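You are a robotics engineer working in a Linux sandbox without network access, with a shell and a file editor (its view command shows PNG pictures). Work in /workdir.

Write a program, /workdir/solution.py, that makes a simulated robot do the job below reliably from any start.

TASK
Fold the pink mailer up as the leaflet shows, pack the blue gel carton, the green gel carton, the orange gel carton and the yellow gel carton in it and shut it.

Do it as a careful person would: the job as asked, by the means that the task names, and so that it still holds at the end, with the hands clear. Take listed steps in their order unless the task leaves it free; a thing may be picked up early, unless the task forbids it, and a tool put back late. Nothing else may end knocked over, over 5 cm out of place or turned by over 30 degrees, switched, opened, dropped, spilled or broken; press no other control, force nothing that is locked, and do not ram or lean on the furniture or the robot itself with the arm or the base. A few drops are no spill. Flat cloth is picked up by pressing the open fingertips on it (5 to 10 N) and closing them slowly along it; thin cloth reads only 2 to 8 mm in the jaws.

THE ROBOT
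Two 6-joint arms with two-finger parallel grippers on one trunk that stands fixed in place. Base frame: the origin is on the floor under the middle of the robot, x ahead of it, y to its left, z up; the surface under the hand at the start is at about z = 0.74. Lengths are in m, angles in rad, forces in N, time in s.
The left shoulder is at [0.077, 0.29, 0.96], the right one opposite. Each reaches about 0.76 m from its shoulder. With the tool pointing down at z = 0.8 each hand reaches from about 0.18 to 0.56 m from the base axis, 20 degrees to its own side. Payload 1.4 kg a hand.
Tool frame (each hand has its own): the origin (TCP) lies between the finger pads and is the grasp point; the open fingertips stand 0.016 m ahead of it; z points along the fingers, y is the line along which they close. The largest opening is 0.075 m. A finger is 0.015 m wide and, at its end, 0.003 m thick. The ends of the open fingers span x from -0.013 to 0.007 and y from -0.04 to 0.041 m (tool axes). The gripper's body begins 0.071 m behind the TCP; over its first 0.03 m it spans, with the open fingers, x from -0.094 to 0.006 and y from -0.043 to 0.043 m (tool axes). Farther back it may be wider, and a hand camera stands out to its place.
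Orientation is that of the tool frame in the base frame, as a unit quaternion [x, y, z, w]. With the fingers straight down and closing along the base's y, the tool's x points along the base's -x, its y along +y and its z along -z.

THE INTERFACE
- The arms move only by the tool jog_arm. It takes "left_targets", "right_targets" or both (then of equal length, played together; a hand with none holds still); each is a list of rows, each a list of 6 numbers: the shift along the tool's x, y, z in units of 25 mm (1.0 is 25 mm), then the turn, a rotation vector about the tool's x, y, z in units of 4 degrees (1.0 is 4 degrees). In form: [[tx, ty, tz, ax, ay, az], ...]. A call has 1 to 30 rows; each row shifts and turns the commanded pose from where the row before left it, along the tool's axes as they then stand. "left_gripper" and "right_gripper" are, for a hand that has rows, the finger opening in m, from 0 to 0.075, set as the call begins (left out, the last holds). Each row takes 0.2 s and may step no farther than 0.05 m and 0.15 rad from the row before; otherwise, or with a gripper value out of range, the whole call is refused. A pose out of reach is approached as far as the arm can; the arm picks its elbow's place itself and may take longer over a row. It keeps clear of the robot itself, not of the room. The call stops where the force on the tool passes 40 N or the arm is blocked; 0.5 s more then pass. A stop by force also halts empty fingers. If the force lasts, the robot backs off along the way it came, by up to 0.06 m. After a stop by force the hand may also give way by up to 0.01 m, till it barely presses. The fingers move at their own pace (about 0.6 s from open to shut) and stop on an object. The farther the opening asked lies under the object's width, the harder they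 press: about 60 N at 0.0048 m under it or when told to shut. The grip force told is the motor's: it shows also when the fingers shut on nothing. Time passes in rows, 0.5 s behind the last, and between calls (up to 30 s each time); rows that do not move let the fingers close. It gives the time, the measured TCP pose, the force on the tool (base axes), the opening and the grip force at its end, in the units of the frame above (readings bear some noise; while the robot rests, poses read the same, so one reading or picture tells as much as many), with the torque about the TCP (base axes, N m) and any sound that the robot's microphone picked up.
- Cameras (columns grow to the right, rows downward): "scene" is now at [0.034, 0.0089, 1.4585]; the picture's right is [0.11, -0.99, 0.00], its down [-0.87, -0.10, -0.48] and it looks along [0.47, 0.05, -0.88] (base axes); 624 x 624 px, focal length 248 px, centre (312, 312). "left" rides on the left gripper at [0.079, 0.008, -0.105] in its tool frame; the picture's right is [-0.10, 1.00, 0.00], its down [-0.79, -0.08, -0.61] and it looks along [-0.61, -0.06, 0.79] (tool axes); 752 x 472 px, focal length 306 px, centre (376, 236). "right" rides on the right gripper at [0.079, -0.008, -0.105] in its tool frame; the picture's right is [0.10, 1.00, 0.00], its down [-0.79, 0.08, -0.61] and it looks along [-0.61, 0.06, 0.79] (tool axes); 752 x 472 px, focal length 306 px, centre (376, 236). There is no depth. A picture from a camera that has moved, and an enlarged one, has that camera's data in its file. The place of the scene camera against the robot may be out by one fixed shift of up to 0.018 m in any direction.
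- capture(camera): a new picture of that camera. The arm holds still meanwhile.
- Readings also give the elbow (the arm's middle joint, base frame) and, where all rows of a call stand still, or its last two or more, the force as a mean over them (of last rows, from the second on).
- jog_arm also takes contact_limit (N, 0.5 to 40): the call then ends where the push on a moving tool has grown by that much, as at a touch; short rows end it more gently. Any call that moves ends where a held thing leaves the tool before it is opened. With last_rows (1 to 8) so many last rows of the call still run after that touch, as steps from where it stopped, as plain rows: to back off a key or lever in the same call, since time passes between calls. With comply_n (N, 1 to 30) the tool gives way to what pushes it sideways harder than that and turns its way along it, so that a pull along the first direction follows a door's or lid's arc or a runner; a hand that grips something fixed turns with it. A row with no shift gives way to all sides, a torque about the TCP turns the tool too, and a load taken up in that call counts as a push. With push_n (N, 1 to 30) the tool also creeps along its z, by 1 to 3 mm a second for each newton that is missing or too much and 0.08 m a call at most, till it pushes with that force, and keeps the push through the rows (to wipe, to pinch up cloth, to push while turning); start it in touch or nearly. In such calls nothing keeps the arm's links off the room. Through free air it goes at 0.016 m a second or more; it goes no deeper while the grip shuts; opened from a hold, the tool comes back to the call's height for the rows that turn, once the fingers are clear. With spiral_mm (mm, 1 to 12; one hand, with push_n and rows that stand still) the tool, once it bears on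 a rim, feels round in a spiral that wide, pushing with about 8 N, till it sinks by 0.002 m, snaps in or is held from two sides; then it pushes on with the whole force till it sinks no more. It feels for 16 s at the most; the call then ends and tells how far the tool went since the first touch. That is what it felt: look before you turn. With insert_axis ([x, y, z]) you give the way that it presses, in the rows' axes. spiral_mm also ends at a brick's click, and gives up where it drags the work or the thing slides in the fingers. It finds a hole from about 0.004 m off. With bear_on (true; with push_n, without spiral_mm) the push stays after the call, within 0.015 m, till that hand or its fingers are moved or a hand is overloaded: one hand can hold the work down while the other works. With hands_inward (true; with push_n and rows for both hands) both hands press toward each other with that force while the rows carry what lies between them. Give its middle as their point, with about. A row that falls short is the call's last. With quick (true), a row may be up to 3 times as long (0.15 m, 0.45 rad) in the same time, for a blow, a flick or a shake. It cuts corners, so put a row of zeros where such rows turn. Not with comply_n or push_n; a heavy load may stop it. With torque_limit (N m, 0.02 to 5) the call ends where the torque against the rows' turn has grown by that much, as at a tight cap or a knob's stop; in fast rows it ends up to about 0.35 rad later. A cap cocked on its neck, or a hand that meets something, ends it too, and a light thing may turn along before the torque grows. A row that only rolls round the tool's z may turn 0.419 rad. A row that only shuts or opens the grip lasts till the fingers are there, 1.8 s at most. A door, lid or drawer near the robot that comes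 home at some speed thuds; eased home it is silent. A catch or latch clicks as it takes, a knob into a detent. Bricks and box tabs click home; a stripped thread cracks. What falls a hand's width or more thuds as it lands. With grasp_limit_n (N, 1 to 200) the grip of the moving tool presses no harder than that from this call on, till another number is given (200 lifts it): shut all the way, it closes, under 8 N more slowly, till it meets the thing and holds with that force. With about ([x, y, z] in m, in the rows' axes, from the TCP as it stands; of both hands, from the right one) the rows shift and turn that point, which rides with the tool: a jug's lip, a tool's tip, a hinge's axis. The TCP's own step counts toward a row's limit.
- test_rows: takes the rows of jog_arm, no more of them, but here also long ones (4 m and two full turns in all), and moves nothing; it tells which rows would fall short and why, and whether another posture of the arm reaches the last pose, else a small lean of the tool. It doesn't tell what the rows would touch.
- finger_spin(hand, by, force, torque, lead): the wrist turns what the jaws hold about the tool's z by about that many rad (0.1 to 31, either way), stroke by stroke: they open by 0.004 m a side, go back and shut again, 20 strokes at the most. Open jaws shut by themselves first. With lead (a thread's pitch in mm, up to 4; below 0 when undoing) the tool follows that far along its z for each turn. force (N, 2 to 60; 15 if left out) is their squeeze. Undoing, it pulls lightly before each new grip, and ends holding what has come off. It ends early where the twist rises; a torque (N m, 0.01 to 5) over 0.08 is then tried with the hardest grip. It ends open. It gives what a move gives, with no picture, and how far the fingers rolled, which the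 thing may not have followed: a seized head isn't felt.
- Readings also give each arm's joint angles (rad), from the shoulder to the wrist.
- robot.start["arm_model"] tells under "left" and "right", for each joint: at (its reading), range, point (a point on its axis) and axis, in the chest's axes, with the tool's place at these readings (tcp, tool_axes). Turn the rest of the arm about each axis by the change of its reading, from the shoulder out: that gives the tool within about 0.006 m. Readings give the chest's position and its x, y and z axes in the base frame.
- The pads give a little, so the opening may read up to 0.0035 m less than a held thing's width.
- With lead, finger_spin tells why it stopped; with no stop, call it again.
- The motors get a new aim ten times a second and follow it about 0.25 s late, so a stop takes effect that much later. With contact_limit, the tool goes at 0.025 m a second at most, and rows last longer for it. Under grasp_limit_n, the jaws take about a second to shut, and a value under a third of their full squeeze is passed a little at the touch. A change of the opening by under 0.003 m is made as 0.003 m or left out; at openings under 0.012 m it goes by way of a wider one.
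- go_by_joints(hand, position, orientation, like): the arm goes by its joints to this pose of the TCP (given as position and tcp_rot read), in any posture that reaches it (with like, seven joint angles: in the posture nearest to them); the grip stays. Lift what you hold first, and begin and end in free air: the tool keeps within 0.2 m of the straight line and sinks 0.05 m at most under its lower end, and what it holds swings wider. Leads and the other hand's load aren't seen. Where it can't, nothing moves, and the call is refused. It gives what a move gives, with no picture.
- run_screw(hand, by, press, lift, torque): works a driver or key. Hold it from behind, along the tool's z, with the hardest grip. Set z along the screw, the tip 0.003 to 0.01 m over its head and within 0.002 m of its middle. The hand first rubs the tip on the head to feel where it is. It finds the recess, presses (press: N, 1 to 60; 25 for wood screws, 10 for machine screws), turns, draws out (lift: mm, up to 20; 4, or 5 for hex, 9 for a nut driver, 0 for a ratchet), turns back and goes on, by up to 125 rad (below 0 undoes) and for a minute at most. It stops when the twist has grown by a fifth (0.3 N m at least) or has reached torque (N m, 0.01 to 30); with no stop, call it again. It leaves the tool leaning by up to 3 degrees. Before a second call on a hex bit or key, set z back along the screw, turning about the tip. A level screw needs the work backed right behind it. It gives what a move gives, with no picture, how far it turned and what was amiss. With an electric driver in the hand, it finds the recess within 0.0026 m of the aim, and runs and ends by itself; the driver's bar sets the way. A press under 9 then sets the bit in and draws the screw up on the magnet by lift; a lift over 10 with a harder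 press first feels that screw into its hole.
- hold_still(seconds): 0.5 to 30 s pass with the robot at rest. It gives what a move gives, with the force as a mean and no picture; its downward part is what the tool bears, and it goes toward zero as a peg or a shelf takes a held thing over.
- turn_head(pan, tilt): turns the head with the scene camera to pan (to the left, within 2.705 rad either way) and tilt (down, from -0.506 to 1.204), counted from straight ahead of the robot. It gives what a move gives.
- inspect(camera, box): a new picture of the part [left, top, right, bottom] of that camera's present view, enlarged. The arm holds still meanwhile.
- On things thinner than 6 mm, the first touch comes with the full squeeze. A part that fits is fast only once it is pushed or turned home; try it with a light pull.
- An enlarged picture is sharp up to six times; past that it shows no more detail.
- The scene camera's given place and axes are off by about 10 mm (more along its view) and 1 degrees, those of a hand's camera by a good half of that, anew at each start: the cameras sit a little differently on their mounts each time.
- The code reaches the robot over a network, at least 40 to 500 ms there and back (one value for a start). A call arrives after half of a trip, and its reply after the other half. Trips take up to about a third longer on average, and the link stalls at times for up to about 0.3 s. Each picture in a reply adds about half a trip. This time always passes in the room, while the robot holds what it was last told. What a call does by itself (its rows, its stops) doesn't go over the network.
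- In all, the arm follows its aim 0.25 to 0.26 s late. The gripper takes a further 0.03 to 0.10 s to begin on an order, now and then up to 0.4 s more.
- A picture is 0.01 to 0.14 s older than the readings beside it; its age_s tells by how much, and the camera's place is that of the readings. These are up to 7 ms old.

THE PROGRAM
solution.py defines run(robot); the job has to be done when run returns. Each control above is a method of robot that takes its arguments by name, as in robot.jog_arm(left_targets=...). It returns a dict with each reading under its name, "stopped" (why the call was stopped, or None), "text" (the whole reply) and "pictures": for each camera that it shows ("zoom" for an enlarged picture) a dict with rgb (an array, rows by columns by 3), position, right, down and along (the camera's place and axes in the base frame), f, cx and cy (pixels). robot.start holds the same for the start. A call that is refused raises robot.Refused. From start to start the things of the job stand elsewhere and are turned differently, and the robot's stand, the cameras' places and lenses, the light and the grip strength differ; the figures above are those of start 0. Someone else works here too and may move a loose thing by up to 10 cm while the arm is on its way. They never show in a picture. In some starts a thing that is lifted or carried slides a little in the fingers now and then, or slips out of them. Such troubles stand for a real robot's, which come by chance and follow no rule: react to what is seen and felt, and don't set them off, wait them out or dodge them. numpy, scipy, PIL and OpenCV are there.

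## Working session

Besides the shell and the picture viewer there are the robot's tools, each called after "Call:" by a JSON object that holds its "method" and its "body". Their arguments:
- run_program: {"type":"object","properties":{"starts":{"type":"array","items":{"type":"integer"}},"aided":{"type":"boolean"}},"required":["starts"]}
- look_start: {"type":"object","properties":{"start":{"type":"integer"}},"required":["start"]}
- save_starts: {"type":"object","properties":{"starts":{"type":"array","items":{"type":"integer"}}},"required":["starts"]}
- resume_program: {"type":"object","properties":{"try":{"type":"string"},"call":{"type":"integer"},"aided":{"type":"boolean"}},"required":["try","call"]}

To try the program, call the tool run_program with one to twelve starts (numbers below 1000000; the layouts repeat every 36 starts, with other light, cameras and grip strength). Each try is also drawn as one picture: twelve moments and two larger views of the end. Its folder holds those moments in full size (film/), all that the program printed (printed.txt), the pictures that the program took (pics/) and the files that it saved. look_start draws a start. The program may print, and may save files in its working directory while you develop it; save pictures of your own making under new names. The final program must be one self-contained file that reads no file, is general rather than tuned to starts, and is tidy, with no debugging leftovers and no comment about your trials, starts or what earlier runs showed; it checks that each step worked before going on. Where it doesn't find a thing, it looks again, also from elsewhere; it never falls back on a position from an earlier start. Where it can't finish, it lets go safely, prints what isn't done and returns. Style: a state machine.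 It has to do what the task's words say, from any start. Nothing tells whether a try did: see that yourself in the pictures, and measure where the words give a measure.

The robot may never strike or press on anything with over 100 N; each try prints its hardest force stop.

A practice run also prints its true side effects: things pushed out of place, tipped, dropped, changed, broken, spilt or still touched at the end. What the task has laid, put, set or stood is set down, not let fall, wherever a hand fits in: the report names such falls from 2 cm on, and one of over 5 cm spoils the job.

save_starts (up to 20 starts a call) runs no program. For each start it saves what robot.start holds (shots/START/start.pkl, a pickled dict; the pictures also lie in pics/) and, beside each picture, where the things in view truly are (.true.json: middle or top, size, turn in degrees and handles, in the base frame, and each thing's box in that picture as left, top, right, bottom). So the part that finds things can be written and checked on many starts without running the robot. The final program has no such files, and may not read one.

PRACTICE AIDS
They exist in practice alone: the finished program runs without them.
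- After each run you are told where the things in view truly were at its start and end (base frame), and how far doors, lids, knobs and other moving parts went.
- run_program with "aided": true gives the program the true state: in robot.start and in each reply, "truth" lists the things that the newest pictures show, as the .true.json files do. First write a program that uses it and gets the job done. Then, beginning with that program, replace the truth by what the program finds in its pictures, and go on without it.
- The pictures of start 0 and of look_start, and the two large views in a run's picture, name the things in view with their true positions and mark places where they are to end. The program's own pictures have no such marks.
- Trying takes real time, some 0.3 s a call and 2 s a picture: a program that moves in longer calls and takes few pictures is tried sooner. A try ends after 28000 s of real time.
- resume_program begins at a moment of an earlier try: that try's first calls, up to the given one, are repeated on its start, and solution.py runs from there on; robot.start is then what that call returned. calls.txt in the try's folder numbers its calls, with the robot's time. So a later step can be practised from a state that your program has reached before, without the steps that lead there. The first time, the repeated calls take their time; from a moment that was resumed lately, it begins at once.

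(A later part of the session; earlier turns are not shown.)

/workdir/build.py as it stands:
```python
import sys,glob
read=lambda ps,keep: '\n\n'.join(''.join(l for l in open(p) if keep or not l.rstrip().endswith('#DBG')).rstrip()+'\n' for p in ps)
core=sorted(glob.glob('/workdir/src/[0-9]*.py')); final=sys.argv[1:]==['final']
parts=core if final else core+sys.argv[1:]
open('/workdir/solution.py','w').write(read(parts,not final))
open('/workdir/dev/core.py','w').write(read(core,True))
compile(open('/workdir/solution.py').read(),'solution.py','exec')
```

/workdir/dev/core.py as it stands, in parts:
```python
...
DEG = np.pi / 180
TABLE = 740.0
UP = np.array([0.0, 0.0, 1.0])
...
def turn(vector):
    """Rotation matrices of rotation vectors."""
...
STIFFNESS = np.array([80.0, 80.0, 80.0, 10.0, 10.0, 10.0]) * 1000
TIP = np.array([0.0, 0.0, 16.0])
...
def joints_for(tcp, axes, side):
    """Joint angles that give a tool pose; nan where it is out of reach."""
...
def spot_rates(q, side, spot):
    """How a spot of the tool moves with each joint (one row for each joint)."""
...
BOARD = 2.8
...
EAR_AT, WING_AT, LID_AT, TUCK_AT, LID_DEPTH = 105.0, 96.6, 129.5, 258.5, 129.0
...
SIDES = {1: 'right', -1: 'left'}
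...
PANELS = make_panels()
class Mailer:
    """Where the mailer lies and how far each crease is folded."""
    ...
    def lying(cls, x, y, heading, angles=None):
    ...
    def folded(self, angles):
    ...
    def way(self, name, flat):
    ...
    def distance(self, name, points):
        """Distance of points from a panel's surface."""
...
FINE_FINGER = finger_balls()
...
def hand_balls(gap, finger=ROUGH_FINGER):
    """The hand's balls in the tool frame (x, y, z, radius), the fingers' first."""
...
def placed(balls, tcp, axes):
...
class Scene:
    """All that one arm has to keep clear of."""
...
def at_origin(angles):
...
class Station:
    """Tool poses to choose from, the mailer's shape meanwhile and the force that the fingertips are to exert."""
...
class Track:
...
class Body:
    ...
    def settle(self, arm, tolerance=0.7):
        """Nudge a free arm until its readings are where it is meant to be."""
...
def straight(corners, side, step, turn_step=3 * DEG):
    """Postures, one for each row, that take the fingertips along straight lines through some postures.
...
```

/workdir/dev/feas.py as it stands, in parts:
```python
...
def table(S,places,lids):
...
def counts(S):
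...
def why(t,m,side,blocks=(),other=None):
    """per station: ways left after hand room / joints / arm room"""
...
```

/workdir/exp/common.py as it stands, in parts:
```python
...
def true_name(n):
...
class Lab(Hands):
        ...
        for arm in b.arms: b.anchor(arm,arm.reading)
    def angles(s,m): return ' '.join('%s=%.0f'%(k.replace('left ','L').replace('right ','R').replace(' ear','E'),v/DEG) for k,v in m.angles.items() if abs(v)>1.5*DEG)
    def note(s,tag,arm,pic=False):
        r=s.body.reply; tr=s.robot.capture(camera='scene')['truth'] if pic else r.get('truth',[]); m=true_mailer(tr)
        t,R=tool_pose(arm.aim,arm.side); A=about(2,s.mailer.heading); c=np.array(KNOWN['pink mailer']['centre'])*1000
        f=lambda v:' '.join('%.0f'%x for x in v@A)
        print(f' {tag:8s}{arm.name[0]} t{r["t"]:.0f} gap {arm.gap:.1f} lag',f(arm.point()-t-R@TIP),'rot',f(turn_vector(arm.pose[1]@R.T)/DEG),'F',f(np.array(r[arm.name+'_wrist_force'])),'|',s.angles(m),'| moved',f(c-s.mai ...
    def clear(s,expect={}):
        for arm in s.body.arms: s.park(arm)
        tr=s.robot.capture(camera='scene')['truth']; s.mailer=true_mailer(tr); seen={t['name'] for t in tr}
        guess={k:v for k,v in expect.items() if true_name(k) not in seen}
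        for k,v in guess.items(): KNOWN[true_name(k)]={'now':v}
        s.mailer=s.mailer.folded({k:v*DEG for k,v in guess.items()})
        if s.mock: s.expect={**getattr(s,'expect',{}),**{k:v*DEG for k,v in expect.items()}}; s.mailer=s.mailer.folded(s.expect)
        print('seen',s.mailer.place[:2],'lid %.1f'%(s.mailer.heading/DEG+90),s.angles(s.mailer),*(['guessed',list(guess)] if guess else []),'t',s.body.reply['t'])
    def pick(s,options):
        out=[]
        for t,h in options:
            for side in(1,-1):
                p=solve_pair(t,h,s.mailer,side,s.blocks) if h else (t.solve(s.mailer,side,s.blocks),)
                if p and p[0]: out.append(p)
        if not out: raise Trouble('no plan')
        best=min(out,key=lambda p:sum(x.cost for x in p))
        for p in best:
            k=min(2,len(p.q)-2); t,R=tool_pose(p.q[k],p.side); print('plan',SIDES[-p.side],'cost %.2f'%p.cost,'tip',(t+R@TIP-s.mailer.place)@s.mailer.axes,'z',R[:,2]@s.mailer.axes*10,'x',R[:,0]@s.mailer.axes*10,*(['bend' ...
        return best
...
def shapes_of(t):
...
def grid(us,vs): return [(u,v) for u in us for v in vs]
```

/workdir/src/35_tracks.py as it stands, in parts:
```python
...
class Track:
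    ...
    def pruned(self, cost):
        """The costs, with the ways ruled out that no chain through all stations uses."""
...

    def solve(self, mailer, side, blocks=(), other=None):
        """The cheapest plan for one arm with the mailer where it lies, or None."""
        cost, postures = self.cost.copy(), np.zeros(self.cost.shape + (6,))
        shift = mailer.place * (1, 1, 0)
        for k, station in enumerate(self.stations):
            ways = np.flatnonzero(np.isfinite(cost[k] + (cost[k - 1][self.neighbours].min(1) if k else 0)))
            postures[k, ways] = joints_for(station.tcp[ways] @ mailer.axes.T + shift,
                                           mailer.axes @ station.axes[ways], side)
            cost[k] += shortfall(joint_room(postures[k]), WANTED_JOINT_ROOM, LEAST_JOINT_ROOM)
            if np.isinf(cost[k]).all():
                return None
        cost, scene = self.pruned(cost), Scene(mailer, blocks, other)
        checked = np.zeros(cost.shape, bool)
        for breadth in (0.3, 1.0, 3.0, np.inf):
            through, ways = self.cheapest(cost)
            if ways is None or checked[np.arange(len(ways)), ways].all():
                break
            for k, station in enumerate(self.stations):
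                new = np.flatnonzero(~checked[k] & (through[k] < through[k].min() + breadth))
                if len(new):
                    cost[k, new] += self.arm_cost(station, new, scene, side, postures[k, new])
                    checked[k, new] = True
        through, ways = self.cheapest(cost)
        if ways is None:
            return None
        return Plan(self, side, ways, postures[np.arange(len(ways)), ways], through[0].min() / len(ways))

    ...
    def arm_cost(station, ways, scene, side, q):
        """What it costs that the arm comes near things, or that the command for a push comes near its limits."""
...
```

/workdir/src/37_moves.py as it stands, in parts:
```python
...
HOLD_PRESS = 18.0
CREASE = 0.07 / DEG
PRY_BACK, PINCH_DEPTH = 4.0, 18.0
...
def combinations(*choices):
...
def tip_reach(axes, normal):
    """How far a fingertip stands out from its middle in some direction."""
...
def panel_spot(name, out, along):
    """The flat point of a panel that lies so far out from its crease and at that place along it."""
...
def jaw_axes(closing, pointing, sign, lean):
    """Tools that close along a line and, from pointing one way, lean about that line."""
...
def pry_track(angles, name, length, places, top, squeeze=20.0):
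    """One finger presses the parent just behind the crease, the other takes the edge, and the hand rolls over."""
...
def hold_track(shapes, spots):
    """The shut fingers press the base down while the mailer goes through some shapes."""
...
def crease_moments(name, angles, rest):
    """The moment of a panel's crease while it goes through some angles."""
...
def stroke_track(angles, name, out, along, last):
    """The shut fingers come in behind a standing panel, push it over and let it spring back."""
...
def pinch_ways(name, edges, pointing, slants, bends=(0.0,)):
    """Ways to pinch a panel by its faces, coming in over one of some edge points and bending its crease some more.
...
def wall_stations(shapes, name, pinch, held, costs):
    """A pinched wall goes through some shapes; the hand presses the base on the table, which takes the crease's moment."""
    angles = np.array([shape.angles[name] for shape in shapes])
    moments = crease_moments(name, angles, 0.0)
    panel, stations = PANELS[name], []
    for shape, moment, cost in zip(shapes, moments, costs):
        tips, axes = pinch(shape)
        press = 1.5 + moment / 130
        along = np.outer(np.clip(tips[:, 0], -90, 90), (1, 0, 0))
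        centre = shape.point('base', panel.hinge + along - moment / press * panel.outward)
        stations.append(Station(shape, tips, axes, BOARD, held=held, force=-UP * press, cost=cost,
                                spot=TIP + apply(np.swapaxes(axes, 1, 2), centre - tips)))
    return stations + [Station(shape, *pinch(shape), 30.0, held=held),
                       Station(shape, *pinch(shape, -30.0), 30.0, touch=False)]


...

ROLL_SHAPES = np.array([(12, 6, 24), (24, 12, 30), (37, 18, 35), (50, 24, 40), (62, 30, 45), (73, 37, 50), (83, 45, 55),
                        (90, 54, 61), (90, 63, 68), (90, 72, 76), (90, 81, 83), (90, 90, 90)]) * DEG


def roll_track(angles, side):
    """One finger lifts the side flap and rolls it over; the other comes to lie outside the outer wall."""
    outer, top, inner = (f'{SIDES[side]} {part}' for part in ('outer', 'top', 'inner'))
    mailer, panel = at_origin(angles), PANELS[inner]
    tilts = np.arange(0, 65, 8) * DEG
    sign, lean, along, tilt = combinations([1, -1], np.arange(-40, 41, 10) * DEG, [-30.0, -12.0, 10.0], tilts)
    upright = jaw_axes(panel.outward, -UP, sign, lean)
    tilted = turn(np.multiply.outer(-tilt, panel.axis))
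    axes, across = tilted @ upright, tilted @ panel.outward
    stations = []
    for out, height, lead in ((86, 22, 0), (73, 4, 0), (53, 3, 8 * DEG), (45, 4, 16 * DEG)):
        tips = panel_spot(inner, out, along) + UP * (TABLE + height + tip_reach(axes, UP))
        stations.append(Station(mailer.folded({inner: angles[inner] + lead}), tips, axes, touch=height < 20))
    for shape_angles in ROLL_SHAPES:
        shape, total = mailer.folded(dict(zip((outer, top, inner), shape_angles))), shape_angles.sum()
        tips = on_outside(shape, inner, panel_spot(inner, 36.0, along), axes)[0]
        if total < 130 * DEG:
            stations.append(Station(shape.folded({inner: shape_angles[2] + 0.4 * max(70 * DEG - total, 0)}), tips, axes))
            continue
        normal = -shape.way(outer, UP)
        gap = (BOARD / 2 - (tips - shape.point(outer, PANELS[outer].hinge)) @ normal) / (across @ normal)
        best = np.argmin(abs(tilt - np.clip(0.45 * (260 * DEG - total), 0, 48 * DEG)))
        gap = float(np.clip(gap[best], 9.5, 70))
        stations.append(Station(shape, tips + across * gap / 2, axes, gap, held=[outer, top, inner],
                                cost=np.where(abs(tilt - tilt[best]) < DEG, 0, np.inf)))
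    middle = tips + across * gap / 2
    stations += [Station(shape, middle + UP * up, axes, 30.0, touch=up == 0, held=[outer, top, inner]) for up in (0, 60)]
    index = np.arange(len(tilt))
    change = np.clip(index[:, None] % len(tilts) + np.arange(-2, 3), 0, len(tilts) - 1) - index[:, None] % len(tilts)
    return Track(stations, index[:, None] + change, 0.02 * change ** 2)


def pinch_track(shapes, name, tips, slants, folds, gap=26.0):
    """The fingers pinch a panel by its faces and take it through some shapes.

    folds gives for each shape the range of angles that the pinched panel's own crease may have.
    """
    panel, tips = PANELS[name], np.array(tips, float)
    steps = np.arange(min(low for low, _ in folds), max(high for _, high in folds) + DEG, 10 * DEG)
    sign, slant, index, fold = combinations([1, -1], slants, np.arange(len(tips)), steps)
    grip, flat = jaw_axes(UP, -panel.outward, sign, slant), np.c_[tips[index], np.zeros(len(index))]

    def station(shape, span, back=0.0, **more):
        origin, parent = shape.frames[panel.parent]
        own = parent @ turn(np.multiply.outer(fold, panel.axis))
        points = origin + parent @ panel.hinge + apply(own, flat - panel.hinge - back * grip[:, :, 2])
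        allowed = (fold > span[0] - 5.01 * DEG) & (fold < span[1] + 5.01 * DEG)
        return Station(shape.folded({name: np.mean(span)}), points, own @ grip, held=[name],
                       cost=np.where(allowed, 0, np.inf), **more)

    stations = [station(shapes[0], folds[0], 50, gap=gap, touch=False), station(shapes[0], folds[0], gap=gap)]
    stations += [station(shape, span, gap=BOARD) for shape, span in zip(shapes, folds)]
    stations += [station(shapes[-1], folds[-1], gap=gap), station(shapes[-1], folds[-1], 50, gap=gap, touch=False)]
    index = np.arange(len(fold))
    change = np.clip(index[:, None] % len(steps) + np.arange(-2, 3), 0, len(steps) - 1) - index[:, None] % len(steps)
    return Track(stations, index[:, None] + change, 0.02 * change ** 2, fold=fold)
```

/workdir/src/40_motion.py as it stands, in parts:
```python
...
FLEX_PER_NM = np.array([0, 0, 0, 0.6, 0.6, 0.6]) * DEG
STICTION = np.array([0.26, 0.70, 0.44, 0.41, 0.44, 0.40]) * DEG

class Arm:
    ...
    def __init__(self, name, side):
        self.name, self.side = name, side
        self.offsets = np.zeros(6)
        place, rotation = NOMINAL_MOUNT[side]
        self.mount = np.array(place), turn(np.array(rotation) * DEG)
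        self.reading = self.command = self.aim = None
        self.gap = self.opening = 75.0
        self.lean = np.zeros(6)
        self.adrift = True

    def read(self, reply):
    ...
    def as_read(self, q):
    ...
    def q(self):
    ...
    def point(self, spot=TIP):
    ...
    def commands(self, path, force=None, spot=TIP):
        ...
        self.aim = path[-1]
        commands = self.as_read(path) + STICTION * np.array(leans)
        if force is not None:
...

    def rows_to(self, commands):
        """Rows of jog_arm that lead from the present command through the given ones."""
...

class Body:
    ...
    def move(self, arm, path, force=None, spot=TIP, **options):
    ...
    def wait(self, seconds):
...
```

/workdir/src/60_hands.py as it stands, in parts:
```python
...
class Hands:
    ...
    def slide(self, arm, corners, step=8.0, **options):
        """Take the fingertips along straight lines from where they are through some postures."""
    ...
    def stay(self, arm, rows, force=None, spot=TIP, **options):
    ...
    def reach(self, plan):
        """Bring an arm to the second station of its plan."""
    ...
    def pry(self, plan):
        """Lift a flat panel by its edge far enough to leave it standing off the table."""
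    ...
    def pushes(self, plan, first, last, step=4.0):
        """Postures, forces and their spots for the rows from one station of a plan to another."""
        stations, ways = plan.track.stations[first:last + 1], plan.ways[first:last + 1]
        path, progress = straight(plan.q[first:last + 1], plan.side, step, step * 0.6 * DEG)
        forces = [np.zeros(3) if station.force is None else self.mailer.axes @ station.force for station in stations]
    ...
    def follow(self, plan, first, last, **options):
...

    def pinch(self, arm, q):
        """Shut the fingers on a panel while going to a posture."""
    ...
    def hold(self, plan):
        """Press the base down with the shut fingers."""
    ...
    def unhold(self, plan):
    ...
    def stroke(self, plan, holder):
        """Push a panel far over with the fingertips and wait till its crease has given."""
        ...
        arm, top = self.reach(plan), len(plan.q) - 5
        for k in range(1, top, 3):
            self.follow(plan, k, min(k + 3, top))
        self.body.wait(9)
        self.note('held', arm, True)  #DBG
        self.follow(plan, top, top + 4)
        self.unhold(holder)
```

```bash
cd /workdir
tail -1 runs/030_start7/calls.txt
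python3 - <<'E'
p='src/37_moves.py'; s=open(p).read()
a=s.index("ROLL_SHAPES"); b=s.index("def pinch_track")
s=s[:a]+'''ROLL_SHAPES = np.array([(12, 6, 24), (24, 12, 30), (37, 18, 35), (50, 24, 40), (62, 30, 45), (73, 37, 50), (83, 45, 55),
                        (90, 54, 61), (90, 63, 68), (90, 72, 76), (90, 81, 83), (90, 90, 90)]) * DEG
ROLL_AT, DOUBLE_WALL = 36.0, 9.6


def roll_track(angles, side, entry):
    """One finger lifts the side flap and rolls it over; the other comes to lie outside the outer wall."""
    names = outer, top, inner = [f'{SIDES[side]} {part}' for part in ('outer', 'top', 'inner')]
    mailer, panel = at_origin(angles), PANELS[inner]
    held = names + [f'{SIDES[side]} {wall} ear' for wall in ('front', 'back')]
    sign, lean, along = combinations([1, -1], np.arange(-40, 41, 8) * DEG, [-30.0, -20.0, -10.0, 0.0, 10.0])
    upright, spot = jaw_axes(panel.outward, -UP, sign, lean), panel_spot(inner, ROLL_AT, along)
    axes, edge = turn(-entry * panel.axis) @ upright, 64 * np.cos(angles[inner])
    stations = []
    for out, height in ((edge + 24, 24), (edge + 12, 4), (edge - 14, 3)):
        tips = panel_spot(inner, out, along) + UP * (TABLE + height + tip_reach(axes, UP))
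        stations.append(Station(mailer, tips, axes, touch=height < 20, held=names if out < edge else [], cost=lean ** 2))
    for shape_angles in ROLL_SHAPES:
        shape, total = mailer.folded(dict(zip(names, shape_angles))), shape_angles.sum()
        tilt = turn(-np.interp(total, [160 * DEG, 262 * DEG], [entry, 0]) * panel.axis)
        axes, across, normal = tilt @ upright, tilt @ panel.outward, shape.way(inner, UP)
        tips, gap = shape.point(inner, spot - UP * BOARD / 2) - normal * tip_reach(axes, normal), 0.0
        if total < 70 * DEG:
            shape = shape.folded({inner: shape_angles[2] + 0.4 * (70 * DEG - total)})
        if total > 130 * DEG:
            outside = -shape.way(outer, UP)
            gap = (BOARD / 2 - (tips.mean(0) - shape.point(outer, PANELS[outer].hinge)) @ outside) / (across @ outside)
            gap = float(min(gap, 70, (tips[:, 2].min() - TABLE - 12) / max(-across[2], 0.01)))
        moment = crease_moments(inner, shape_angles[2:], angles[inner])[0]
        stations.append(Station(shape, tips + across * gap / 2, axes, gap, held=held, force=normal * moment / ROLL_AT
                                * np.interp(total, [160 * DEG, 270 * DEG], [1, 0])))
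    middle = tips + across * gap / 2
    stations += [Station(shape, middle + UP * up, axes, 30.0, touch=up == 0, held=held) for up in (0, 60)]
    return Track(stations)


'''+s[b:]
s=s.replace("CREASE = 0.07 / DEG","CREASE = 0.03 / DEG").replace("press = 1.5 + moment / 130","press = 2.5 + moment / 80")
open(p,'w').write(s)

p='src/40_motion.py'; s=open(p).read()
s=s.replace("        self.lean = np.zeros(6)\n","        self.lean, self.bias = np.zeros(6), np.zeros(6)\n")
s=s.replace("commands = self.as_read(path) + STICTION * np.array(leans)","commands = self.as_read(path) + STICTION * np.array(leans) + self.bias")
s=s.replace("""    def rows_to(self""","""    def correct(self):
        \"\"\"Push harder toward where the arm is meant to be, up to a limit.\"\"\"
        error = self.aim - self.q
        self.bias = np.clip(self.bias + error - np.clip(error, -0.1 * DEG, 0.1 * DEG), -MOST_BIAS, MOST_BIAS)

    def rows_to(self""")
s=s.replace("STICTION = ","MOST_BIAS = np.array([0.06, 0.06, 0.06, 0.12, 0.12, 0.08])\nSTICTION = ")
open(p,'w').write(s)

p='src/60_hands.py'; s=open(p).read()
s=s.replace("""    def pinch(self""","""    def steer(self, plan, first, last, rows=5):
        \"\"\"Follow stations in short moves, and after each make up for what the card has pushed the arm aside.\"\"\"
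        arm, (path, forces, spots) = self.arm(plan), self.pushes(plan, first, last)
        for part in np.array_split(np.arange(len(path)), 1 + len(path) // (rows + 1)):
            self.body.move(arm, path[part], forces[part], spots[part])
            arm.correct()
        self.note('at %d' % last, arm)  #DBG

    def relax(self, arm):
        for share in (0.5, 0.0):
            arm.bias = share * arm.bias
            self.stay(arm, 1)

    def pinch(self""")
s+='''
    def roll(self, plan, holder):
        """Roll a side flap over the ears and squeeze the double wall till its tabs have clicked."""
        self.hold(holder)
        arm, stations = self.reach(plan), plan.track.stations
        last = len(stations) - 3
        for k in range(1, last):
            arm.opening = stations[k + 1].gap
            self.steer(plan, k, k + 1)
        self.note('rolled', arm, True)  #DBG
        arm.opening = 0.0
        self.stay(arm, 3)
        self.note('squeezed', arm, True)  #DBG
        self.relax(arm)
        self.body.wait(3)
        arm.opening = stations[-1].gap
        self.stay(arm, 2)
        self.note('open', arm, True)  #DBG
        self.slide(arm, plan.q[-1:])
        self.unhold(holder)
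'''
open(p,'w').write(s)

p='exp/common.py'; s=open(p).read()
s=s.replace("""    def angles(s,m): return ' '.join('%s=%.0f'%(k.replace('left ','L').replace('right ','R').replace(' ear','E'),v/DEG) for k,v in m.angles.items() if abs(v)>1.5*DEG)""",
"""    def angles(s,m,tr=None):
        seen=None if tr is None else {t['name'] for t in tr}; old=getattr(s,'shown',{})
        ks=[k for k,v in m.angles.items() if (abs(v)>1.5*DEG if tr is None else true_name(k) in seen and abs(v-old.get(k,0))>0.6*DEG)]
        s.shown={**old,**{k:m.angles[k] for k in ks}}
        return ' '.join('%s=%.0f'%(k.replace('left ','L').replace('right ','R').replace(' ear','E'),m.angles[k]/DEG) for k in ks)""")
s=s.replace("""'F',f(np.array(r[arm.name+'_wrist_force'])),'|',s.angles(m),""","""'F',f(np.linalg.lstsq(spot_rates(arm.q,arm.side,TIP)/(STICTION*STIFFNESS)[:,None],(arm.command-arm.reading)/STICTION,rcond=None)[0]),'|',s.angles(m,tr),""")
s=s.replace("""'%.0f'%((m.heading-s.mailer.heading)/DEG))""","""'%.0f'%((m.heading-s.mailer.heading)/DEG),*[l for l in r['text'].splitlines() if 'sound' in l.lower() or 'click' in l.lower()])""")
open(p,'w').write(s)
E
cat > exp/a.py <<'E'
def steps(lab):
    A=lambda:lab.mailer.angles
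    lab.clear({'front':73,'back':65,'left front ear':92,'right front ear':95,'left back ear':87,'right back ear':86})
    for sd,nm in SIDES.items():
        n=nm+' inner'
        p,=lab.pick([(pry_track(A(),n,63.6,[-35.,35],45*DEG,15),None)]); lab.pry(p); lab.clear({n:22})
        opts=[]
        for e in(48,38):
            t=roll_track(A(),sd,e*DEG); opts.append((t,hold_track(shapes_of(t),grid([-sd*80,-sd*50,-sd*20],[-30,0,30]))))
        lab.roll(*lab.pick(opts)); lab.clear({n:90,nm+' top':90,nm+' outer':90})
        break
E
python3 build.py exp/common.py exp/a.py && python3 dev/mock.py 7
```

```text
216 591.1 s capture
seen [401.8 -69. ] lid 18.5  t 8.0
seen [401.8 -69. ] lid 18.5 front=73 back=65 RfrontE=95 RbackE=86 LfrontE=92 LbackE=87 guessed ['right back ear'] t 8.0
TROUBLE no plan
start 7 sim 8 calls 4 cpu 0.2
```

```bash
cd /workdir/dev && cat > f3.py <<'E'
from feas import *
A={**dict.fromkeys(PANELS,0.0),**{k:v*DEG for k,v in {'front':73,'back':65,'left front ear':92,'right front ear':95,'left back ear':87,'right back ear':86}.items()}}
m=Mailer.lying(404,-76,(24-90)*DEG)
for sd,nm in SIDES.items():
    n=nm+' inner'
    t=pry_track(A,n,63.6,[-35.,35],45*DEG,15)
    print([int(np.isfinite(s.cost).sum()) for s in t.stations])
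    for side in (1,-1): print(n,side,why(t,m,side))
    for e in (48,38):
        t=roll_track({**A,n:22*DEG},sd,e*DEG); print([int(np.isfinite(s.cost).sum()) for s in t.stations],[round(s.gap) for s in t.stations])
        for side in (1,-1): print(n,side,why(t,m,side))
E
python3 f3.py
```

```text
[36, 36, 36, 32, 27, 21, 7, 0, 0, 0]
right inner 1 none none none none none none none none none none
right inner -1 none none none none none none none none none none
[110, 90, 90, 110, 110, 108, 101, 96, 85, 75, 67, 61, 56, 53, 51, 51, 86] [0, 0, 0, 0, 0, 0, 0, 40, 48, 49, 47, 41, 32, 23, 13, 30, 30]
right inner 1 far far far far far far far far far far far far far far far far far
right inner -1 15/15 17/17 20/20 20/20 20/20 22/22 25/25 25/25 28/28 32/32 34/34 36/36 36/36 36/36 36/36 36/36 35/35
[110, 100, 100, 109, 110, 106, 99, 92, 82, 75, 69, 62, 56, 53, 51, 51, 86] [0, 0, 0, 0, 0, 0, 0, 39, 44, 46, 45, 40, 32, 23, 13, 30, 30]
right inner 1 far far far far far far far far far far far far far far far far far
right inner -1 20/20 22/22 25/25 25/25 25/25 26/26 28/28 29/29 30/30 34/34 35/35 36/36 36/36 36/36 36/36 36/36 35/35
[36, 36, 36, 32, 27, 21, 6, 0, 0, 0]
left inner 1 none none none none none none none none none none
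left inner -1 none none none none none none none none none none
[110, 90, 90, 110, 110, 108, 101, 96, 85, 75, 67, 61, 56, 53, 51, 51, 86] [0, 0, 0, 0, 0, 0, 0, 40, 48, 49, 47, 41, 32, 23, 13, 30, 30]
left inner 1 19/2 20/3 24/7 27/10 38/17 46/26 49/36 49/37 50/41 50/45 51/49 51/50 51/50 51/51 51/51 51/51 51/51
left inner -1 far far 4/0 5/0 7/0 10/0 11/3 15/7 15/9 23/19 28/27 31/30 33/33 35/35 35/35 35/35 33/33
[110, 100, 100, 109, 110, 106, 99, 92, 82, 75, 69, 62, 56, 53, 51, 51, 86] [0, 0, 0, 0, 0, 0, 0, 39, 44, 46, 45, 40, 32, 23, 13, 30, 30]
left inner 1 22/4 24/6 35/9 42/16 44/21 45/29 48/39 49/40 50/42 50/46 51/49 51/50 51/51 51/51 51/51 51/51 51/51
left inner -1 3/0 5/0 8/0 11/0 12/0 15/3 16/7 18/9 20/15 26/24 30/29 32/32 34/34 35/35 35/35 35/35 33/33
```

```bash
cd /workdir && sed -i 's/\[-35.,35\],45\*DEG,15/[-35.,35],35*DEG,15/; s/lab.clear({n:22})/lab.clear({n:16})/' exp/a.py && python3 build.py exp/common.py exp/a.py && python3 dev/mock.py 7
```

```text
seen [401.8 -69. ] lid 18.5  t 8.0
seen [401.8 -69. ] lid 18.5 front=73 back=65 RfrontE=95 RbackE=86 LfrontE=92 LbackE=87 guessed ['right back ear'] t 8.0
TROUBLE no plan
start 7 sim 8 calls 4 cpu 0.1
```

```bash
cd /workdir/dev && cat > f3.py <<'E'
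from feas import *
A={**dict.fromkeys(PANELS,0.0),**{k:v*DEG for k,v in {'front':73,'back':65,'left front ear':92,'right front ear':95,'left back ear':87,'right back ear':86}.items()}}
m=Mailer.lying(404,-76,(24-90)*DEG)
for sd,nm in SIDES.items():
    n=nm+' inner'
    t=pry_track(A,n,63.6,[-35.,35],35*DEG,15)
    print([int(np.isfinite(s.cost).sum()) for s in t.stations])
    for side in (1,-1): print(n,side,why(t,m,side))
    s=t.stations[-3]
    sign, lean, along = combinations([1, -1], np.arange(-30, 31, 7.5) * DEG, [-35.,35])
    for w in range(0,36,1):
      if sd==1 and abs(lean[w])<0.3:
        b=placed(hand_balls(s.gap,FINE_FINGER),s.tcp[w],s.axes[w])
        r={k:round(float((s.mailer.distance(k,b[:,:3])-b[:,3]).min())) for k in PANELS}
        print(sign[w],round(lean[w]/DEG),along[w],s.cost[w].round(2),{k:v for k,v in r.items() if v<8 and k not in('right inner','right top','right outer')})
E
python3 f3.py
```

```text
[36, 36, 36, 35, 29, 24, 19, 7, 8, 1]
right inner 1 none none none none none none none none none none
right inner -1 none none none none none none none none none none
1 -15 -35.0 inf {'front': 2, 'right front ear': 0, 'right wing': 7}
1 -15 35.0 inf {'right front ear': 5, 'right back ear': -5, 'right wing': -8}
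1 -7 -35.0 inf {'front': 2, 'right front ear': 1}
1 -7 35.0 inf {'right front ear': 2, 'right back ear': -1, 'right wing': -11}
1 0 -35.0 inf {'front': 3, 'right front ear': 3}
1 0 35.0 inf {'lid': 5, 'right front ear': 6, 'right back ear': -2, 'right wing': -19}
1 7 -35.0 0.81 {'right front ear': 6}
1 7 35.0 inf {'right back ear': 0, 'right wing': 2}
1 15 -35.0 inf {'front': 5, 'right front ear': 7}
1 15 35.0 0.7 {'right back ear': 6}
-1 -15 -35.0 inf {'right back ear': 4}
-1 -15 35.0 inf {'back': 7, 'lid': -21, 'tuck': -11, 'right back ear': 2, 'right wing': -25}
-1 -7 -35.0 inf {'right back ear': 3}
-1 -7 35.0 inf {'back': 7, 'lid': -1, 'tuck': 7, 'right back ear': 0, 'right wing': -16}
-1 0 -35.0 inf {'right front ear': 7, 'right back ear': -1}
-1 0 35.0 inf {'back': 4, 'lid': 7, 'right back ear': -1, 'right wing': -15}
-1 7 -35.0 inf {'right front ear': 6, 'right back ear': -7}
-1 7 35.0 inf {'back': 1, 'lid': 4, 'right back ear': -2, 'right wing': -10}
-1 15 -35.0 inf {'right front ear': 5, 'right back ear': 1}
-1 15 35.0 inf {'back': 6, 'lid': 5, 'right back ear': -5, 'right wing': -1}
[36, 36, 36, 35, 29, 24, 20, 7, 7, 0]
left inner 1 none none none none none none none none none none
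left inner -1 none none none none none none none none none none
```

```bash
cd /workdir/dev && cat > f3.py <<'E'
from feas import *
S={}
for tag,a in(('flat',{}),('F',{'front':83}),('FB',{'front':83,'back':80})):
  A={**dict.fromkeys(PANELS,0.0),**{k:v*DEG for k,v in a.items()}}
  for sd,nm in SIDES.items():
    for top in (45,38) if tag=='FB' else (45,):
      S[f'{tag}{nm[0]}{top}']=[(pry_track(A,nm+' inner',63.6,[-35.,35],top*DEG,15),None)]
counts(S)
table(S,[(404,-75),(350,0),(380,80),(340,150),(300,200)],[0,24,45,70])
E
python3 f3.py
```

```text
flatr45 [[36, 36, 36, 36, 36, 36, 36, 24, 32, 36, 24]] []
flatl45 [[36, 36, 36, 36, 36, 36, 36, 24, 32, 36, 24]] []
Fr45 [[32, 28, 28, 25, 25, 23, 23, 14, 19, 24, 14]] []
Fl45 [[32, 28, 28, 25, 25, 23, 23, 14, 19, 24, 14]] []
FBr45 [[29, 20, 20, 13, 8, 6, 5, 2, 4, 5, 2]] []
FBr38 [[29, 20, 20, 14, 12, 6, 5, 5, 5, 6, 5]] []
FBl45 [[29, 20, 20, 13, 8, 6, 5, 2, 4, 5, 2]] []
FBl38 [[29, 20, 20, 14, 12, 6, 5, 5, 5, 6, 5]] []
                   flatr45 flatl45    Fr45    Fl45   FBr45   FBr38   FBl45   FBl38
 404  -75 lid   0    0.16R   0.21L   0.16R   0.22L   0.16R   0.07R   0.22L   0.10L 0.1s
 404  -75 lid  24    0.17R   0.19R   0.18R   0.19R   0.18R   0.10R    -      0.19R 0.1s
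 404  -75 lid  45    0.18R   0.32R   0.19R   0.32R   0.20R   0.11R    -       -    0.1s
 404  -75 lid  70     -       -       -       -       -       -       -       -    0.1s
 350    0 lid   0    0.14R   0.14L   0.14R   0.14L   0.28R   0.15R   0.28L   0.15L 0.1s
 350    0 lid  24    0.18R    -      0.19R    -      0.20R   0.09R    -       -    0.2s
 350    0 lid  45    0.16R    -      0.17R    -      0.17R   0.11R    -       -    0.2s
 350    0 lid  70    0.30R    -      0.31R    -      0.31R   0.24R    -       -    0.1s
 380   80 lid   0    0.22R   0.16L   0.24R   0.16L   0.24R   0.11R   0.16L   0.06L 0.1s
 380   80 lid  24    0.18R    -      0.19R    -      0.19R   0.09R    -       -    0.1s
 380   80 lid  45    0.20R    -      0.21R    -      0.21R   0.14R    -       -    0.2s
 380   80 lid  70     -       -       -       -       -       -       -       -    0.1s
 340  150 lid   0    0.19L   0.18L   0.19L   0.18L    -      0.16L    -      0.11L 0.1s
 340  150 lid  24    0.16R    -      0.18R    -      0.18R   0.08R    -       -    0.2s
 340  150 lid  45    0.22R    -      0.23R    -      0.23R   0.14R    -       -    0.2s
 340  150 lid  70     -       -       -       -       -       -       -       -    0.1s
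 300  200 lid   0    0.17L   0.21L   0.17L   0.21L    -       -       -      0.51L 0.1s
 300  200 lid  24    0.27L    -      0.27L    -       -      0.11R    -       -    0.2s
 300  200 lid  45    0.22R    -      0.24R    -      0.24R   0.14R    -       -    0.2s
 300  200 lid  70    0.48L    -      0.50L    -       -       -       -       -    0.2s
```

```bash
cd /workdir && python3 - <<'E'
p='src/35_tracks.py'; s=open(p).read()
s=s.replace('''    def solve(self, mailer, side, blocks=(), other=None):
        """The cheapest plan for one arm with the mailer where it lies, or None."""
        cost, postures = self.cost.copy(), np.zeros(self.cost.shape + (6,))
        shift = mailer.place * (1, 1, 0)
        for k, station in enumerate(self.stations):
''','''    def solve(self, mailer, side, blocks=(), other=None):
        """The cheapest plan for one arm with the mailer where it lies (or, from a list, at each station), or None."""
        cost, postures = self.cost.copy(), np.zeros(self.cost.shape + (6,))
        mailers = mailer if isinstance(mailer, list) else [mailer] * len(cost)
        for k, (station, mailer) in enumerate(zip(self.stations, mailers)):
''')
s=s.replace("joints_for(station.tcp[ways] @ mailer.axes.T + shift,","joints_for(station.tcp[ways] @ mailer.axes.T + mailer.place * (1, 1, 0),")
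s=s.replace("        cost, scene = self.pruned(cost), Scene(mailer, blocks, other)\n","        cost = self.pruned(cost)\n")
s=s.replace("self.arm_cost(station, new, scene, side, postures[k, new])","self.arm_cost(station, new, Scene(mailers[k], blocks, other), side, postures[k, new])")
open(p,'w').write(s)
p='src/37_moves.py'; s=open(p).read()
a=s.index("def pinch_track")
s=s[:a]+'''def drag_track(angles, count):
    """The fingers come down over the standing front wall and keep hold of it for some stations."""
    mailer, edges = at_origin(angles), [(u, -LID_AT) for u in (-70, -40, 40, 70)]
    pinch = pinch_ways('front', edges, (0, 1, 0), np.arange(-50, 51, 10) * DEG)[0]
    ends = [Station(mailer, *pinch(mailer, -25.0), 30.0, touch=False), Station(mailer, *pinch(mailer), 30.0, held=['front'])]
    return Track(ends + [Station(mailer, *pinch(mailer), BOARD, held=['front'])] * count + ends[::-1])
'''
open(p,'w').write(s)
p='src/60_hands.py'; s=open(p).read()
s=s.replace('''        for k in range(1, top, 3):
            self.follow(plan, k, min(k + 3, top))
        self.body.wait(9)
        self.note('held', arm, True)  #DBG
        self.follow(plan, top, top + 4)
''','''        for k in range(1, top, 3):
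            self.steer(plan, k, min(k + 3, top))
        for _ in range(3):
            self.body.wait(2)
            arm.correct()
            self.follow(plan, top, top)
        self.note('held', arm, True)  #DBG
        self.steer(plan, top, top + 3)
        self.relax(arm)
        self.slide(arm, plan.q[-1:])
''')
s=s.replace("path, progress = straight(plan.q[first:last + 1], plan.side, step, step * 0.6 * DEG)","path, progress = straight(plan.q[np.r_[first:last + 1, last]], plan.side, step, step * 0.6 * DEG)")
s+='''
    def drag(self, plan, end):
        """Take the mailer by its front wall and slide it over the table."""
        arm = self.reach(plan)
        self.pinch(arm, plan.q[2])
        self.slide(arm, plan.q[3:-2], 6.0)
        self.body.settle(arm)
        self.mailer, arm.opening = end, plan.track.stations[-1].gap
        self.stay(arm, 2)
        self.note('dragged', arm)  #DBG
        self.slide(arm, plan.q[-1:])
'''
open(p,'w').write(s)
p='exp/common.py'; s=open(p).read()
s=s.replace("    def pick(s,options):\n","""    def drag_to(s,x,y,lid):
        a=np.array([*s.mailer.place[:2],s.mailer.heading]); b=np.array([x,y,(lid-90)*DEG])
        ms=[Mailer.lying(*p,s.mailer.angles) for p in np.linspace(a,b,6)]
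        ps=[drag_track(s.mailer.angles,6).solve(ms[:1]*2+ms+ms[-1:]*2,sd,s.blocks) for sd in(1,-1)]
        s.drag(min([p for p in ps if p],key=lambda p:p.cost),ms[-1])
    def pick(s,options):
""")
open(p,'w').write(s)
E
cat > exp/a.py <<'E'
def steps(lab):
    A=lambda:lab.mailer.angles
    lab.clear({'front':83,'back':80})
    lab.drag_to(380,0,0); lab.clear()
    for sd,nm in SIDES.items():
        n=nm+' inner'
        p,=lab.pick([(pry_track(A(),n,63.6,[-35.,35],40*DEG,15),None)]); lab.pry(p); lab.clear({n:19})
    for wall,v in(('back',1),('front',-1)):
      for sd,nm in SIDES.items():
        n=f'{nm} {wall} ear'
        t=stroke_track(A(),n,52.,v*92.,132*DEG)
        h=hold_track(shapes_of(t),grid([-70,-35,0,35,70],[-30,0,30]))
        lab.stroke(*lab.pick([(t,h)])); lab.clear({n:78})
    for sd,nm in SIDES.items():
        n=nm+' inner'
        opts=[]
        for e in(48,38):
            t=roll_track(A(),sd,e*DEG); opts.append((t,hold_track(shapes_of(t),grid([-sd*80,-sd*50,-sd*20],[-30,0,30]))))
        lab.roll(*lab.pick(opts)); lab.clear({n:90,nm+' top':90,nm+' outer':90})
        break
E
python3 build.py exp/common.py exp/a.py && python3 dev/mock.py 7 | grep -v "^ "
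```

```text
seen [401.8 -69. ] lid 18.5  t 8.0
seen [401.8 -69. ] lid 18.5 front=83 back=80 t 8.0
seen [401.8 -69. ] lid 18.5 front=83 back=80 t 31.1
plan right cost 0.12 tip [207.9 -35.    0.7] z [-0.4  1.3 -9.9] x [-0.1 -9.9 -1.3]
seen [401.8 -69. ] lid 18.5 front=83 back=80 Rinner=19 guessed ['right inner'] t 51.2
plan right cost 0.19 tip [-207.9  -35.     0.7] z [ 0.4  1.3 -9.9] x [ 0.1 -9.9 -1.3]
seen [401.8 -69. ] lid 18.5 front=83 back=80 Rinner=19 Linner=19 t 79.0
plan right cost 0.06 tip [157.   85.3  22.6] z [-6.9  2.7 -6.7] x [ 3.3 -7.1 -6.3]
plan left cost 0.02 tip [-70.  -30.    3.4] z [ 4.  -0.6 -9.1] x [-7.5 -6.  -2.9]
seen [401.8 -69. ] lid 18.5 front=83 back=80 RbackE=78 Rinner=19 Linner=19 guessed ['right back ear'] t 143.00000000000003
plan left cost 0.03 tip [-157.    80.8   23.4] z [ 7.4  0.6 -6.7] x [-5.3 -5.7 -6.3]
plan right cost 0.00 tip [ 70.  -30.    1.4] z [ -0.   0. -10.] x [10. -0. -0.]
seen [401.8 -69. ] lid 18.5 front=83 back=80 RbackE=78 Rinner=19 LbackE=78 Linner=19 t 203.9
plan right cost 0.00 tip [157.  -74.6  24.7] z [-5.4  2.2 -8.1] x [-8.4 -0.7  5.4]
plan left cost 0.02 tip [-70.  -30.    3.4] z [ 4.  -0.6 -9.1] x [-7.5 -6.  -2.9]
seen [401.8 -69. ] lid 18.5 front=83 back=80 RfrontE=78 RbackE=78 Rinner=19 LbackE=78 Linner=19 t 261.3
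plan left cost 0.01 tip [-157.   -78.2   24.3] z [ 5.9 -0.  -8.1] x [-7.7  3.1 -5.6]
plan right cost 0.00 tip [ 70.  -30.    1.4] z [ -0.   0. -10.] x [10. -0. -0.]
seen [401.8 -69. ] lid 18.5 front=83 back=80 RfrontE=78 RbackE=78 Rinner=19 LfrontE=78 LbackE=78 Linner=19 t 324.99999999999983
plan right cost 0.01 tip [224.6 -10.    3.4] z [-6.1  1.4 -7.8] x [-0.9 -9.9 -1.1]
plan left cost 0.02 tip [-80.  -30.    2.1] z [ 1.8 -1.  -9.8] x [-8.  -5.9 -0.8]
seen [401.8 -69. ] lid 18.5 front=83 back=80 RfrontE=78 RbackE=78 Router=90 Rtop=90 Rinner=90 LfrontE=78 LbackE=78 Linner=19 guessed ['right inner'] t 391.0999999999998
start 7 sim 391 calls 188 cpu 8.5
```

Call:
{"method": "resume_program", "body": {"try": "029_start7", "call": 110, "aided": true}}

```text
start 7: the program ran to its end; ended at 389 s after 42 calls; force stops 0; side effects: none; picture: runs/031_start7/film.png
truly, at the start (base frame, m): pink mailer middle [0.402, -0.069, 0.741], turned -71.0 degrees; blue gel carton middle [0.419, -0.454, 0.766], turned -90.0 degrees; pink mailer inside top [0.406, -0.068, 0.743], turned -71.0 degrees; green gel carton middle [0.489, -0.457, 0.766], turned -95.0 degrees; orange gel carton middle [0.559, -0.461, 0.766], turned -92.0 degrees; yellow gel carton middle [0.629, -0.465, 0.766], turned -96.0 degrees; pink mailer front wall middle [0.309, -0.1, 0.741], turned to 0.0 degrees (shut 90.0, open 0.0); pink mailer left front ear middle [0.267, 0.028, 0.741], turned to -0.0 degrees (shut 90.0, open 0.0); pink mailer left outer wall middle [0.357, 0.064, 0.741], turned to 0.0 degrees (shut 90.0, open 0.0); pink mailer left wall top middle [0.346, 0.097, 0.741], turned to 0.0 degrees (shut 90.0, open 0.0); pink mailer left inner wall middle [0.335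, 0.129, 0.741], turned to 0.0 degrees (shut 90.0, open 0.0); pink mailer right front ear middle [0.353, -0.227, 0.741], turned to -0.0 degrees (shut 90.0, open 0.0); pink mailer back wall middle [0.495, -0.038, 0.741], turned to -0.0 degrees (shut 90.0, open 0.0); pink mailer left back ear middle [0.451, 0.09, 0.741], turned to 0.0 degrees (shut 90.0, open 0.0); pink mailer right outer wall middle [0.446, -0.202, 0.741], turned to 0.0 degrees (shut 90.0, open 0.0); pink mailer right wall top middle [0.458, -0.235, 0.741], turned to 0.0 degrees (shut 90.0, open 0.0)
truly, at the end (base frame, m): pink mailer middle [0.381, -0.001, 0.741], turned -90.0 degrees; blue gel carton middle [0.419, -0.454, 0.766], turned -90.0 degrees; pink mailer inside top [0.385, -0.001, 0.743], turned -90.0 degrees; green gel carton middle [0.489, -0.457, 0.766], turned -95.0 degrees; orange gel carton middle [0.559, -0.461, 0.766], turned -92.0 degrees; yellow gel carton middle [0.629, -0.465, 0.766], turned -96.0 degrees; carton board middle [0.524, -0.459, 0.744], turned -93.0 degrees
truly, parts that move: pink mailer front wall turns from 90 (shut) to 0 (open) degrees: 0 at the start, 0 to 82.9 on the way, 81.4 at the end; pink mailer left front ear turns from 90 (shut) to 0 (open) degrees: -0 at the start, -1.1 to -0 on the way, -1.1 at the end; pink mailer left outer wall turns from 90 (shut) to 0 (open) degrees: 0 at the start, 0 to 0.4 on the way, 0.3 at the end; pink mailer left wall top turns from 90 (shut) to 0 (open) degrees: 0 at the start, 0 to 0.2 on the way, 0.2 at the end; pink mailer left inner wall turns from 90 (shut) to 0 (open) degrees: 0 at the start, 0 to 0 on the way, 0 at the end; pink mailer right front ear turns from 90 (shut) to 0 (open) degrees: -0 at the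 start, -1.1 to -0 on the way, -1.1 at the end; pink mailer back wall turns from 90 (shut) to 0 (open) degrees: -0 at the start, -0 to 79.6 on the way, 75.9 at the end; pink mailer left back ear turns from 90 (shut) to 0 (open) degrees: 0 at the start, 0 to 1 on the way, 1 at the end
seen [404. -75.] lid 24.0  t 297.0
seen [404. -75.] lid 24.0 front=83 back=80 guessed ['front', 'back'] t 297.0
 pinch   l t317 gap 2.3 lag -2 -0 -1 rot 0 0 -0 F -4 -1 4 | RfrontE=-1 LfrontE=-1 LbackE=1 | moved 0 0 1 -0
 dragged l t329 gap 30.4 lag -0 0 2 rot -0 0 0 F -2 -1 3 | front=81 back=76 | moved 1 1 -0 0
seen [381.  -1.] lid 0.0 front=81 back=76 t 337.7
plan right cost 0.09 tip [207.9 -35.    1.4] z [-0.4  2.6 -9.7] x [-0.1 -9.7 -2.6]
 shut    r t363 gap 66.5 lag 4 -0 0 rot 0 -1 -0 F 2 1 -22 | RbackE=-1 Rwing=1 | moved 1 -0 1 0
 roll    r t366 gap 66.1 lag 1 -0 1 rot -0 -0 -0 F 2 0 -15 | Rtop=4 Rinner=10 | moved 1 -0 1 0
 roll    r t369 gap 65.4 lag -1 -1 0 rot -0 1 -0 F 1 0 -11 | Rtop=7 Rinner=22 | moved 1 -0 1 0
 roll    r t372 gap 58.5 lag -0 -1 -1 rot -0 0 -0 F -0 0 -10 | Rtop=3 Rinner=40 | moved 0 0 1 0
 off     r t384 gap 58.1 lag 1 -1 -1 rot -0 -0 0 F -2 -1 2 | Rtop=-0 Rinner=19 | moved 0 0 -0 0
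seen [381.  -1.] lid 0.0 front=81 back=76 Rinner=19 guessed ['right inner'] t 388.5
TROUBLE no plan
```

```bash
cd /workdir
tail -1 runs/031_start7/calls.txt; cd dev && cat > f3.py <<'E'
from feas import *
S={}
A={**dict.fromkeys(PANELS,0.0),'front':81*DEG,'back':76*DEG}
for sd,nm in SIDES.items():
    for top in (45,38):
      S[f'tab{nm[0]}{top}']=[(pry_track(A,nm+' inner',63.6,[-35.,35],top*DEG,15),None)]
      S[f'mid{nm[0]}{top}']=[(pry_track(A,nm+' inner',60.8,[-12.,0,12],top*DEG,15),None)]
counts(S)
table(S,[(380,0),(350,0),(380,80),(340,150),(300,200)],[-15,0,15])
E
python3 f3.py
```

```text
152 388.9 s capture
tabr45 [[30, 21, 20, 15, 12, 7, 5, 3, 5, 6, 3]] []
midr45 [[48, 34, 31, 28, 20, 12, 11, 9, 9, 12, 9]] []
tabr38 [[30, 21, 20, 16, 13, 8, 5, 5, 5, 7, 5]] []
midr38 [[48, 34, 31, 29, 22, 12, 12, 10, 10, 12, 10]] []
tabl45 [[30, 21, 20, 15, 12, 7, 5, 3, 5, 6, 3]] []
midl45 [[48, 34, 31, 28, 20, 12, 11, 9, 9, 12, 9]] []
tabl38 [[30, 21, 20, 16, 13, 8, 5, 5, 5, 7, 5]] []
midl38 [[48, 34, 31, 29, 22, 12, 12, 10, 10, 12, 10]] []
                    tabr45  midr45  tabr38  midr38  tabl45  midl45  tabl38  midl38
 380    0 lid -15     -       -       -      0.27R   0.17L   0.18L   0.07L   0.08L 0.1s
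 380    0 lid   0    0.14R   0.13R   0.08R   0.09R   0.14L   0.13L   0.08L   0.09L 0.1s
 380    0 lid  15    0.17R   0.18R   0.07R   0.08R    -       -       -      0.27L 0.1s
 350    0 lid -15     -       -       -       -      0.17L   0.17L   0.07L   0.07L 0.2s
 350    0 lid   0    0.28R   0.14R   0.15R   0.08R   0.28L   0.14L   0.15L   0.08L 0.1s
 350    0 lid  15    0.17R   0.17R   0.07R   0.07R    -       -       -       -    0.2s
 380   80 lid -15     -      0.20L   0.19L   0.11L   0.18L   0.18L   0.09L   0.09L 0.2s
 380   80 lid   0    0.23R   0.23R   0.10R   0.09R   0.16L   0.16L   0.06L   0.07L 0.1s
 380   80 lid  15    0.16R   0.17R   0.07R   0.07R    -      0.29L    -      0.14L 0.1s
 340  150 lid -15     -       -       -       -      0.17L   0.17L   0.10L   0.10L 0.1s
 340  150 lid   0     -      0.19L   0.16L   0.10L    -      0.19L   0.11L   0.09L 0.2s
 340  150 lid  15    0.20R   0.25R   0.09R   0.10R    -       -       -       -    0.2s
 300  200 lid -15     -       -       -       -       -      0.19L   0.17L   0.10L 0.1s
 300  200 lid   0     -       -       -       -       -       -      0.43L    -    0.2s
 300  200 lid  15     -      0.38L   0.23L   0.18L    -       -       -       -    0.2s
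```

```bash
cd /workdir && python3 - <<'E'
p='exp/common.py'; s=open(p).read()
s=s.replace("        s.mailer=s.mailer.folded({k:v*DEG for k,v in guess.items()})\n","        s.mailer=s.mailer.folded({k:v*DEG for k,v in guess.items()}); s.mailer=s.mailer.folded({k:0.0 for k,v in s.mailer.angles.items() if abs(v)<3*DEG})\n")
open(p,'w').write(s)
p='exp/a.py'; s=open(p).read()
s=s.replace("""    lab.clear({'front':83,'back':80})
    lab.drag_to(380,0,0); lab.clear()
    for sd,nm in SIDES.items():
        n=nm+' inner'
        p,=lab.pick([(pry_track(A(),n,63.6,[-35.,35],40*DEG,15),None)])""","""    lab.clear({'front':81,'back':76,'right inner':19})
    for sd,nm in [(-1,'left')]:
        n=nm+' inner'
        p,=lab.pick([(pry_track(A(),n,60.8,[-12.,0,12],40*DEG,15),None)])""")
open(p,'w').write(s)
E
python3 build.py exp/common.py exp/a.py && python3 dev/mock.py 7 | grep -v "^ " | tail -3
```

```text
plan left cost 0.02 tip [-80.  -30.    2.1] z [ 1.8 -1.  -9.8] x [-8.  -5.9 -0.8]
seen [401.8 -69. ] lid 18.5 front=81 back=76 RfrontE=78 RbackE=78 Router=90 Rtop=90 Rinner=90 LfrontE=78 LbackE=78 Linner=19 guessed ['right inner'] t 349.6
start 7 sim 350 calls 171 cpu 8.3
```

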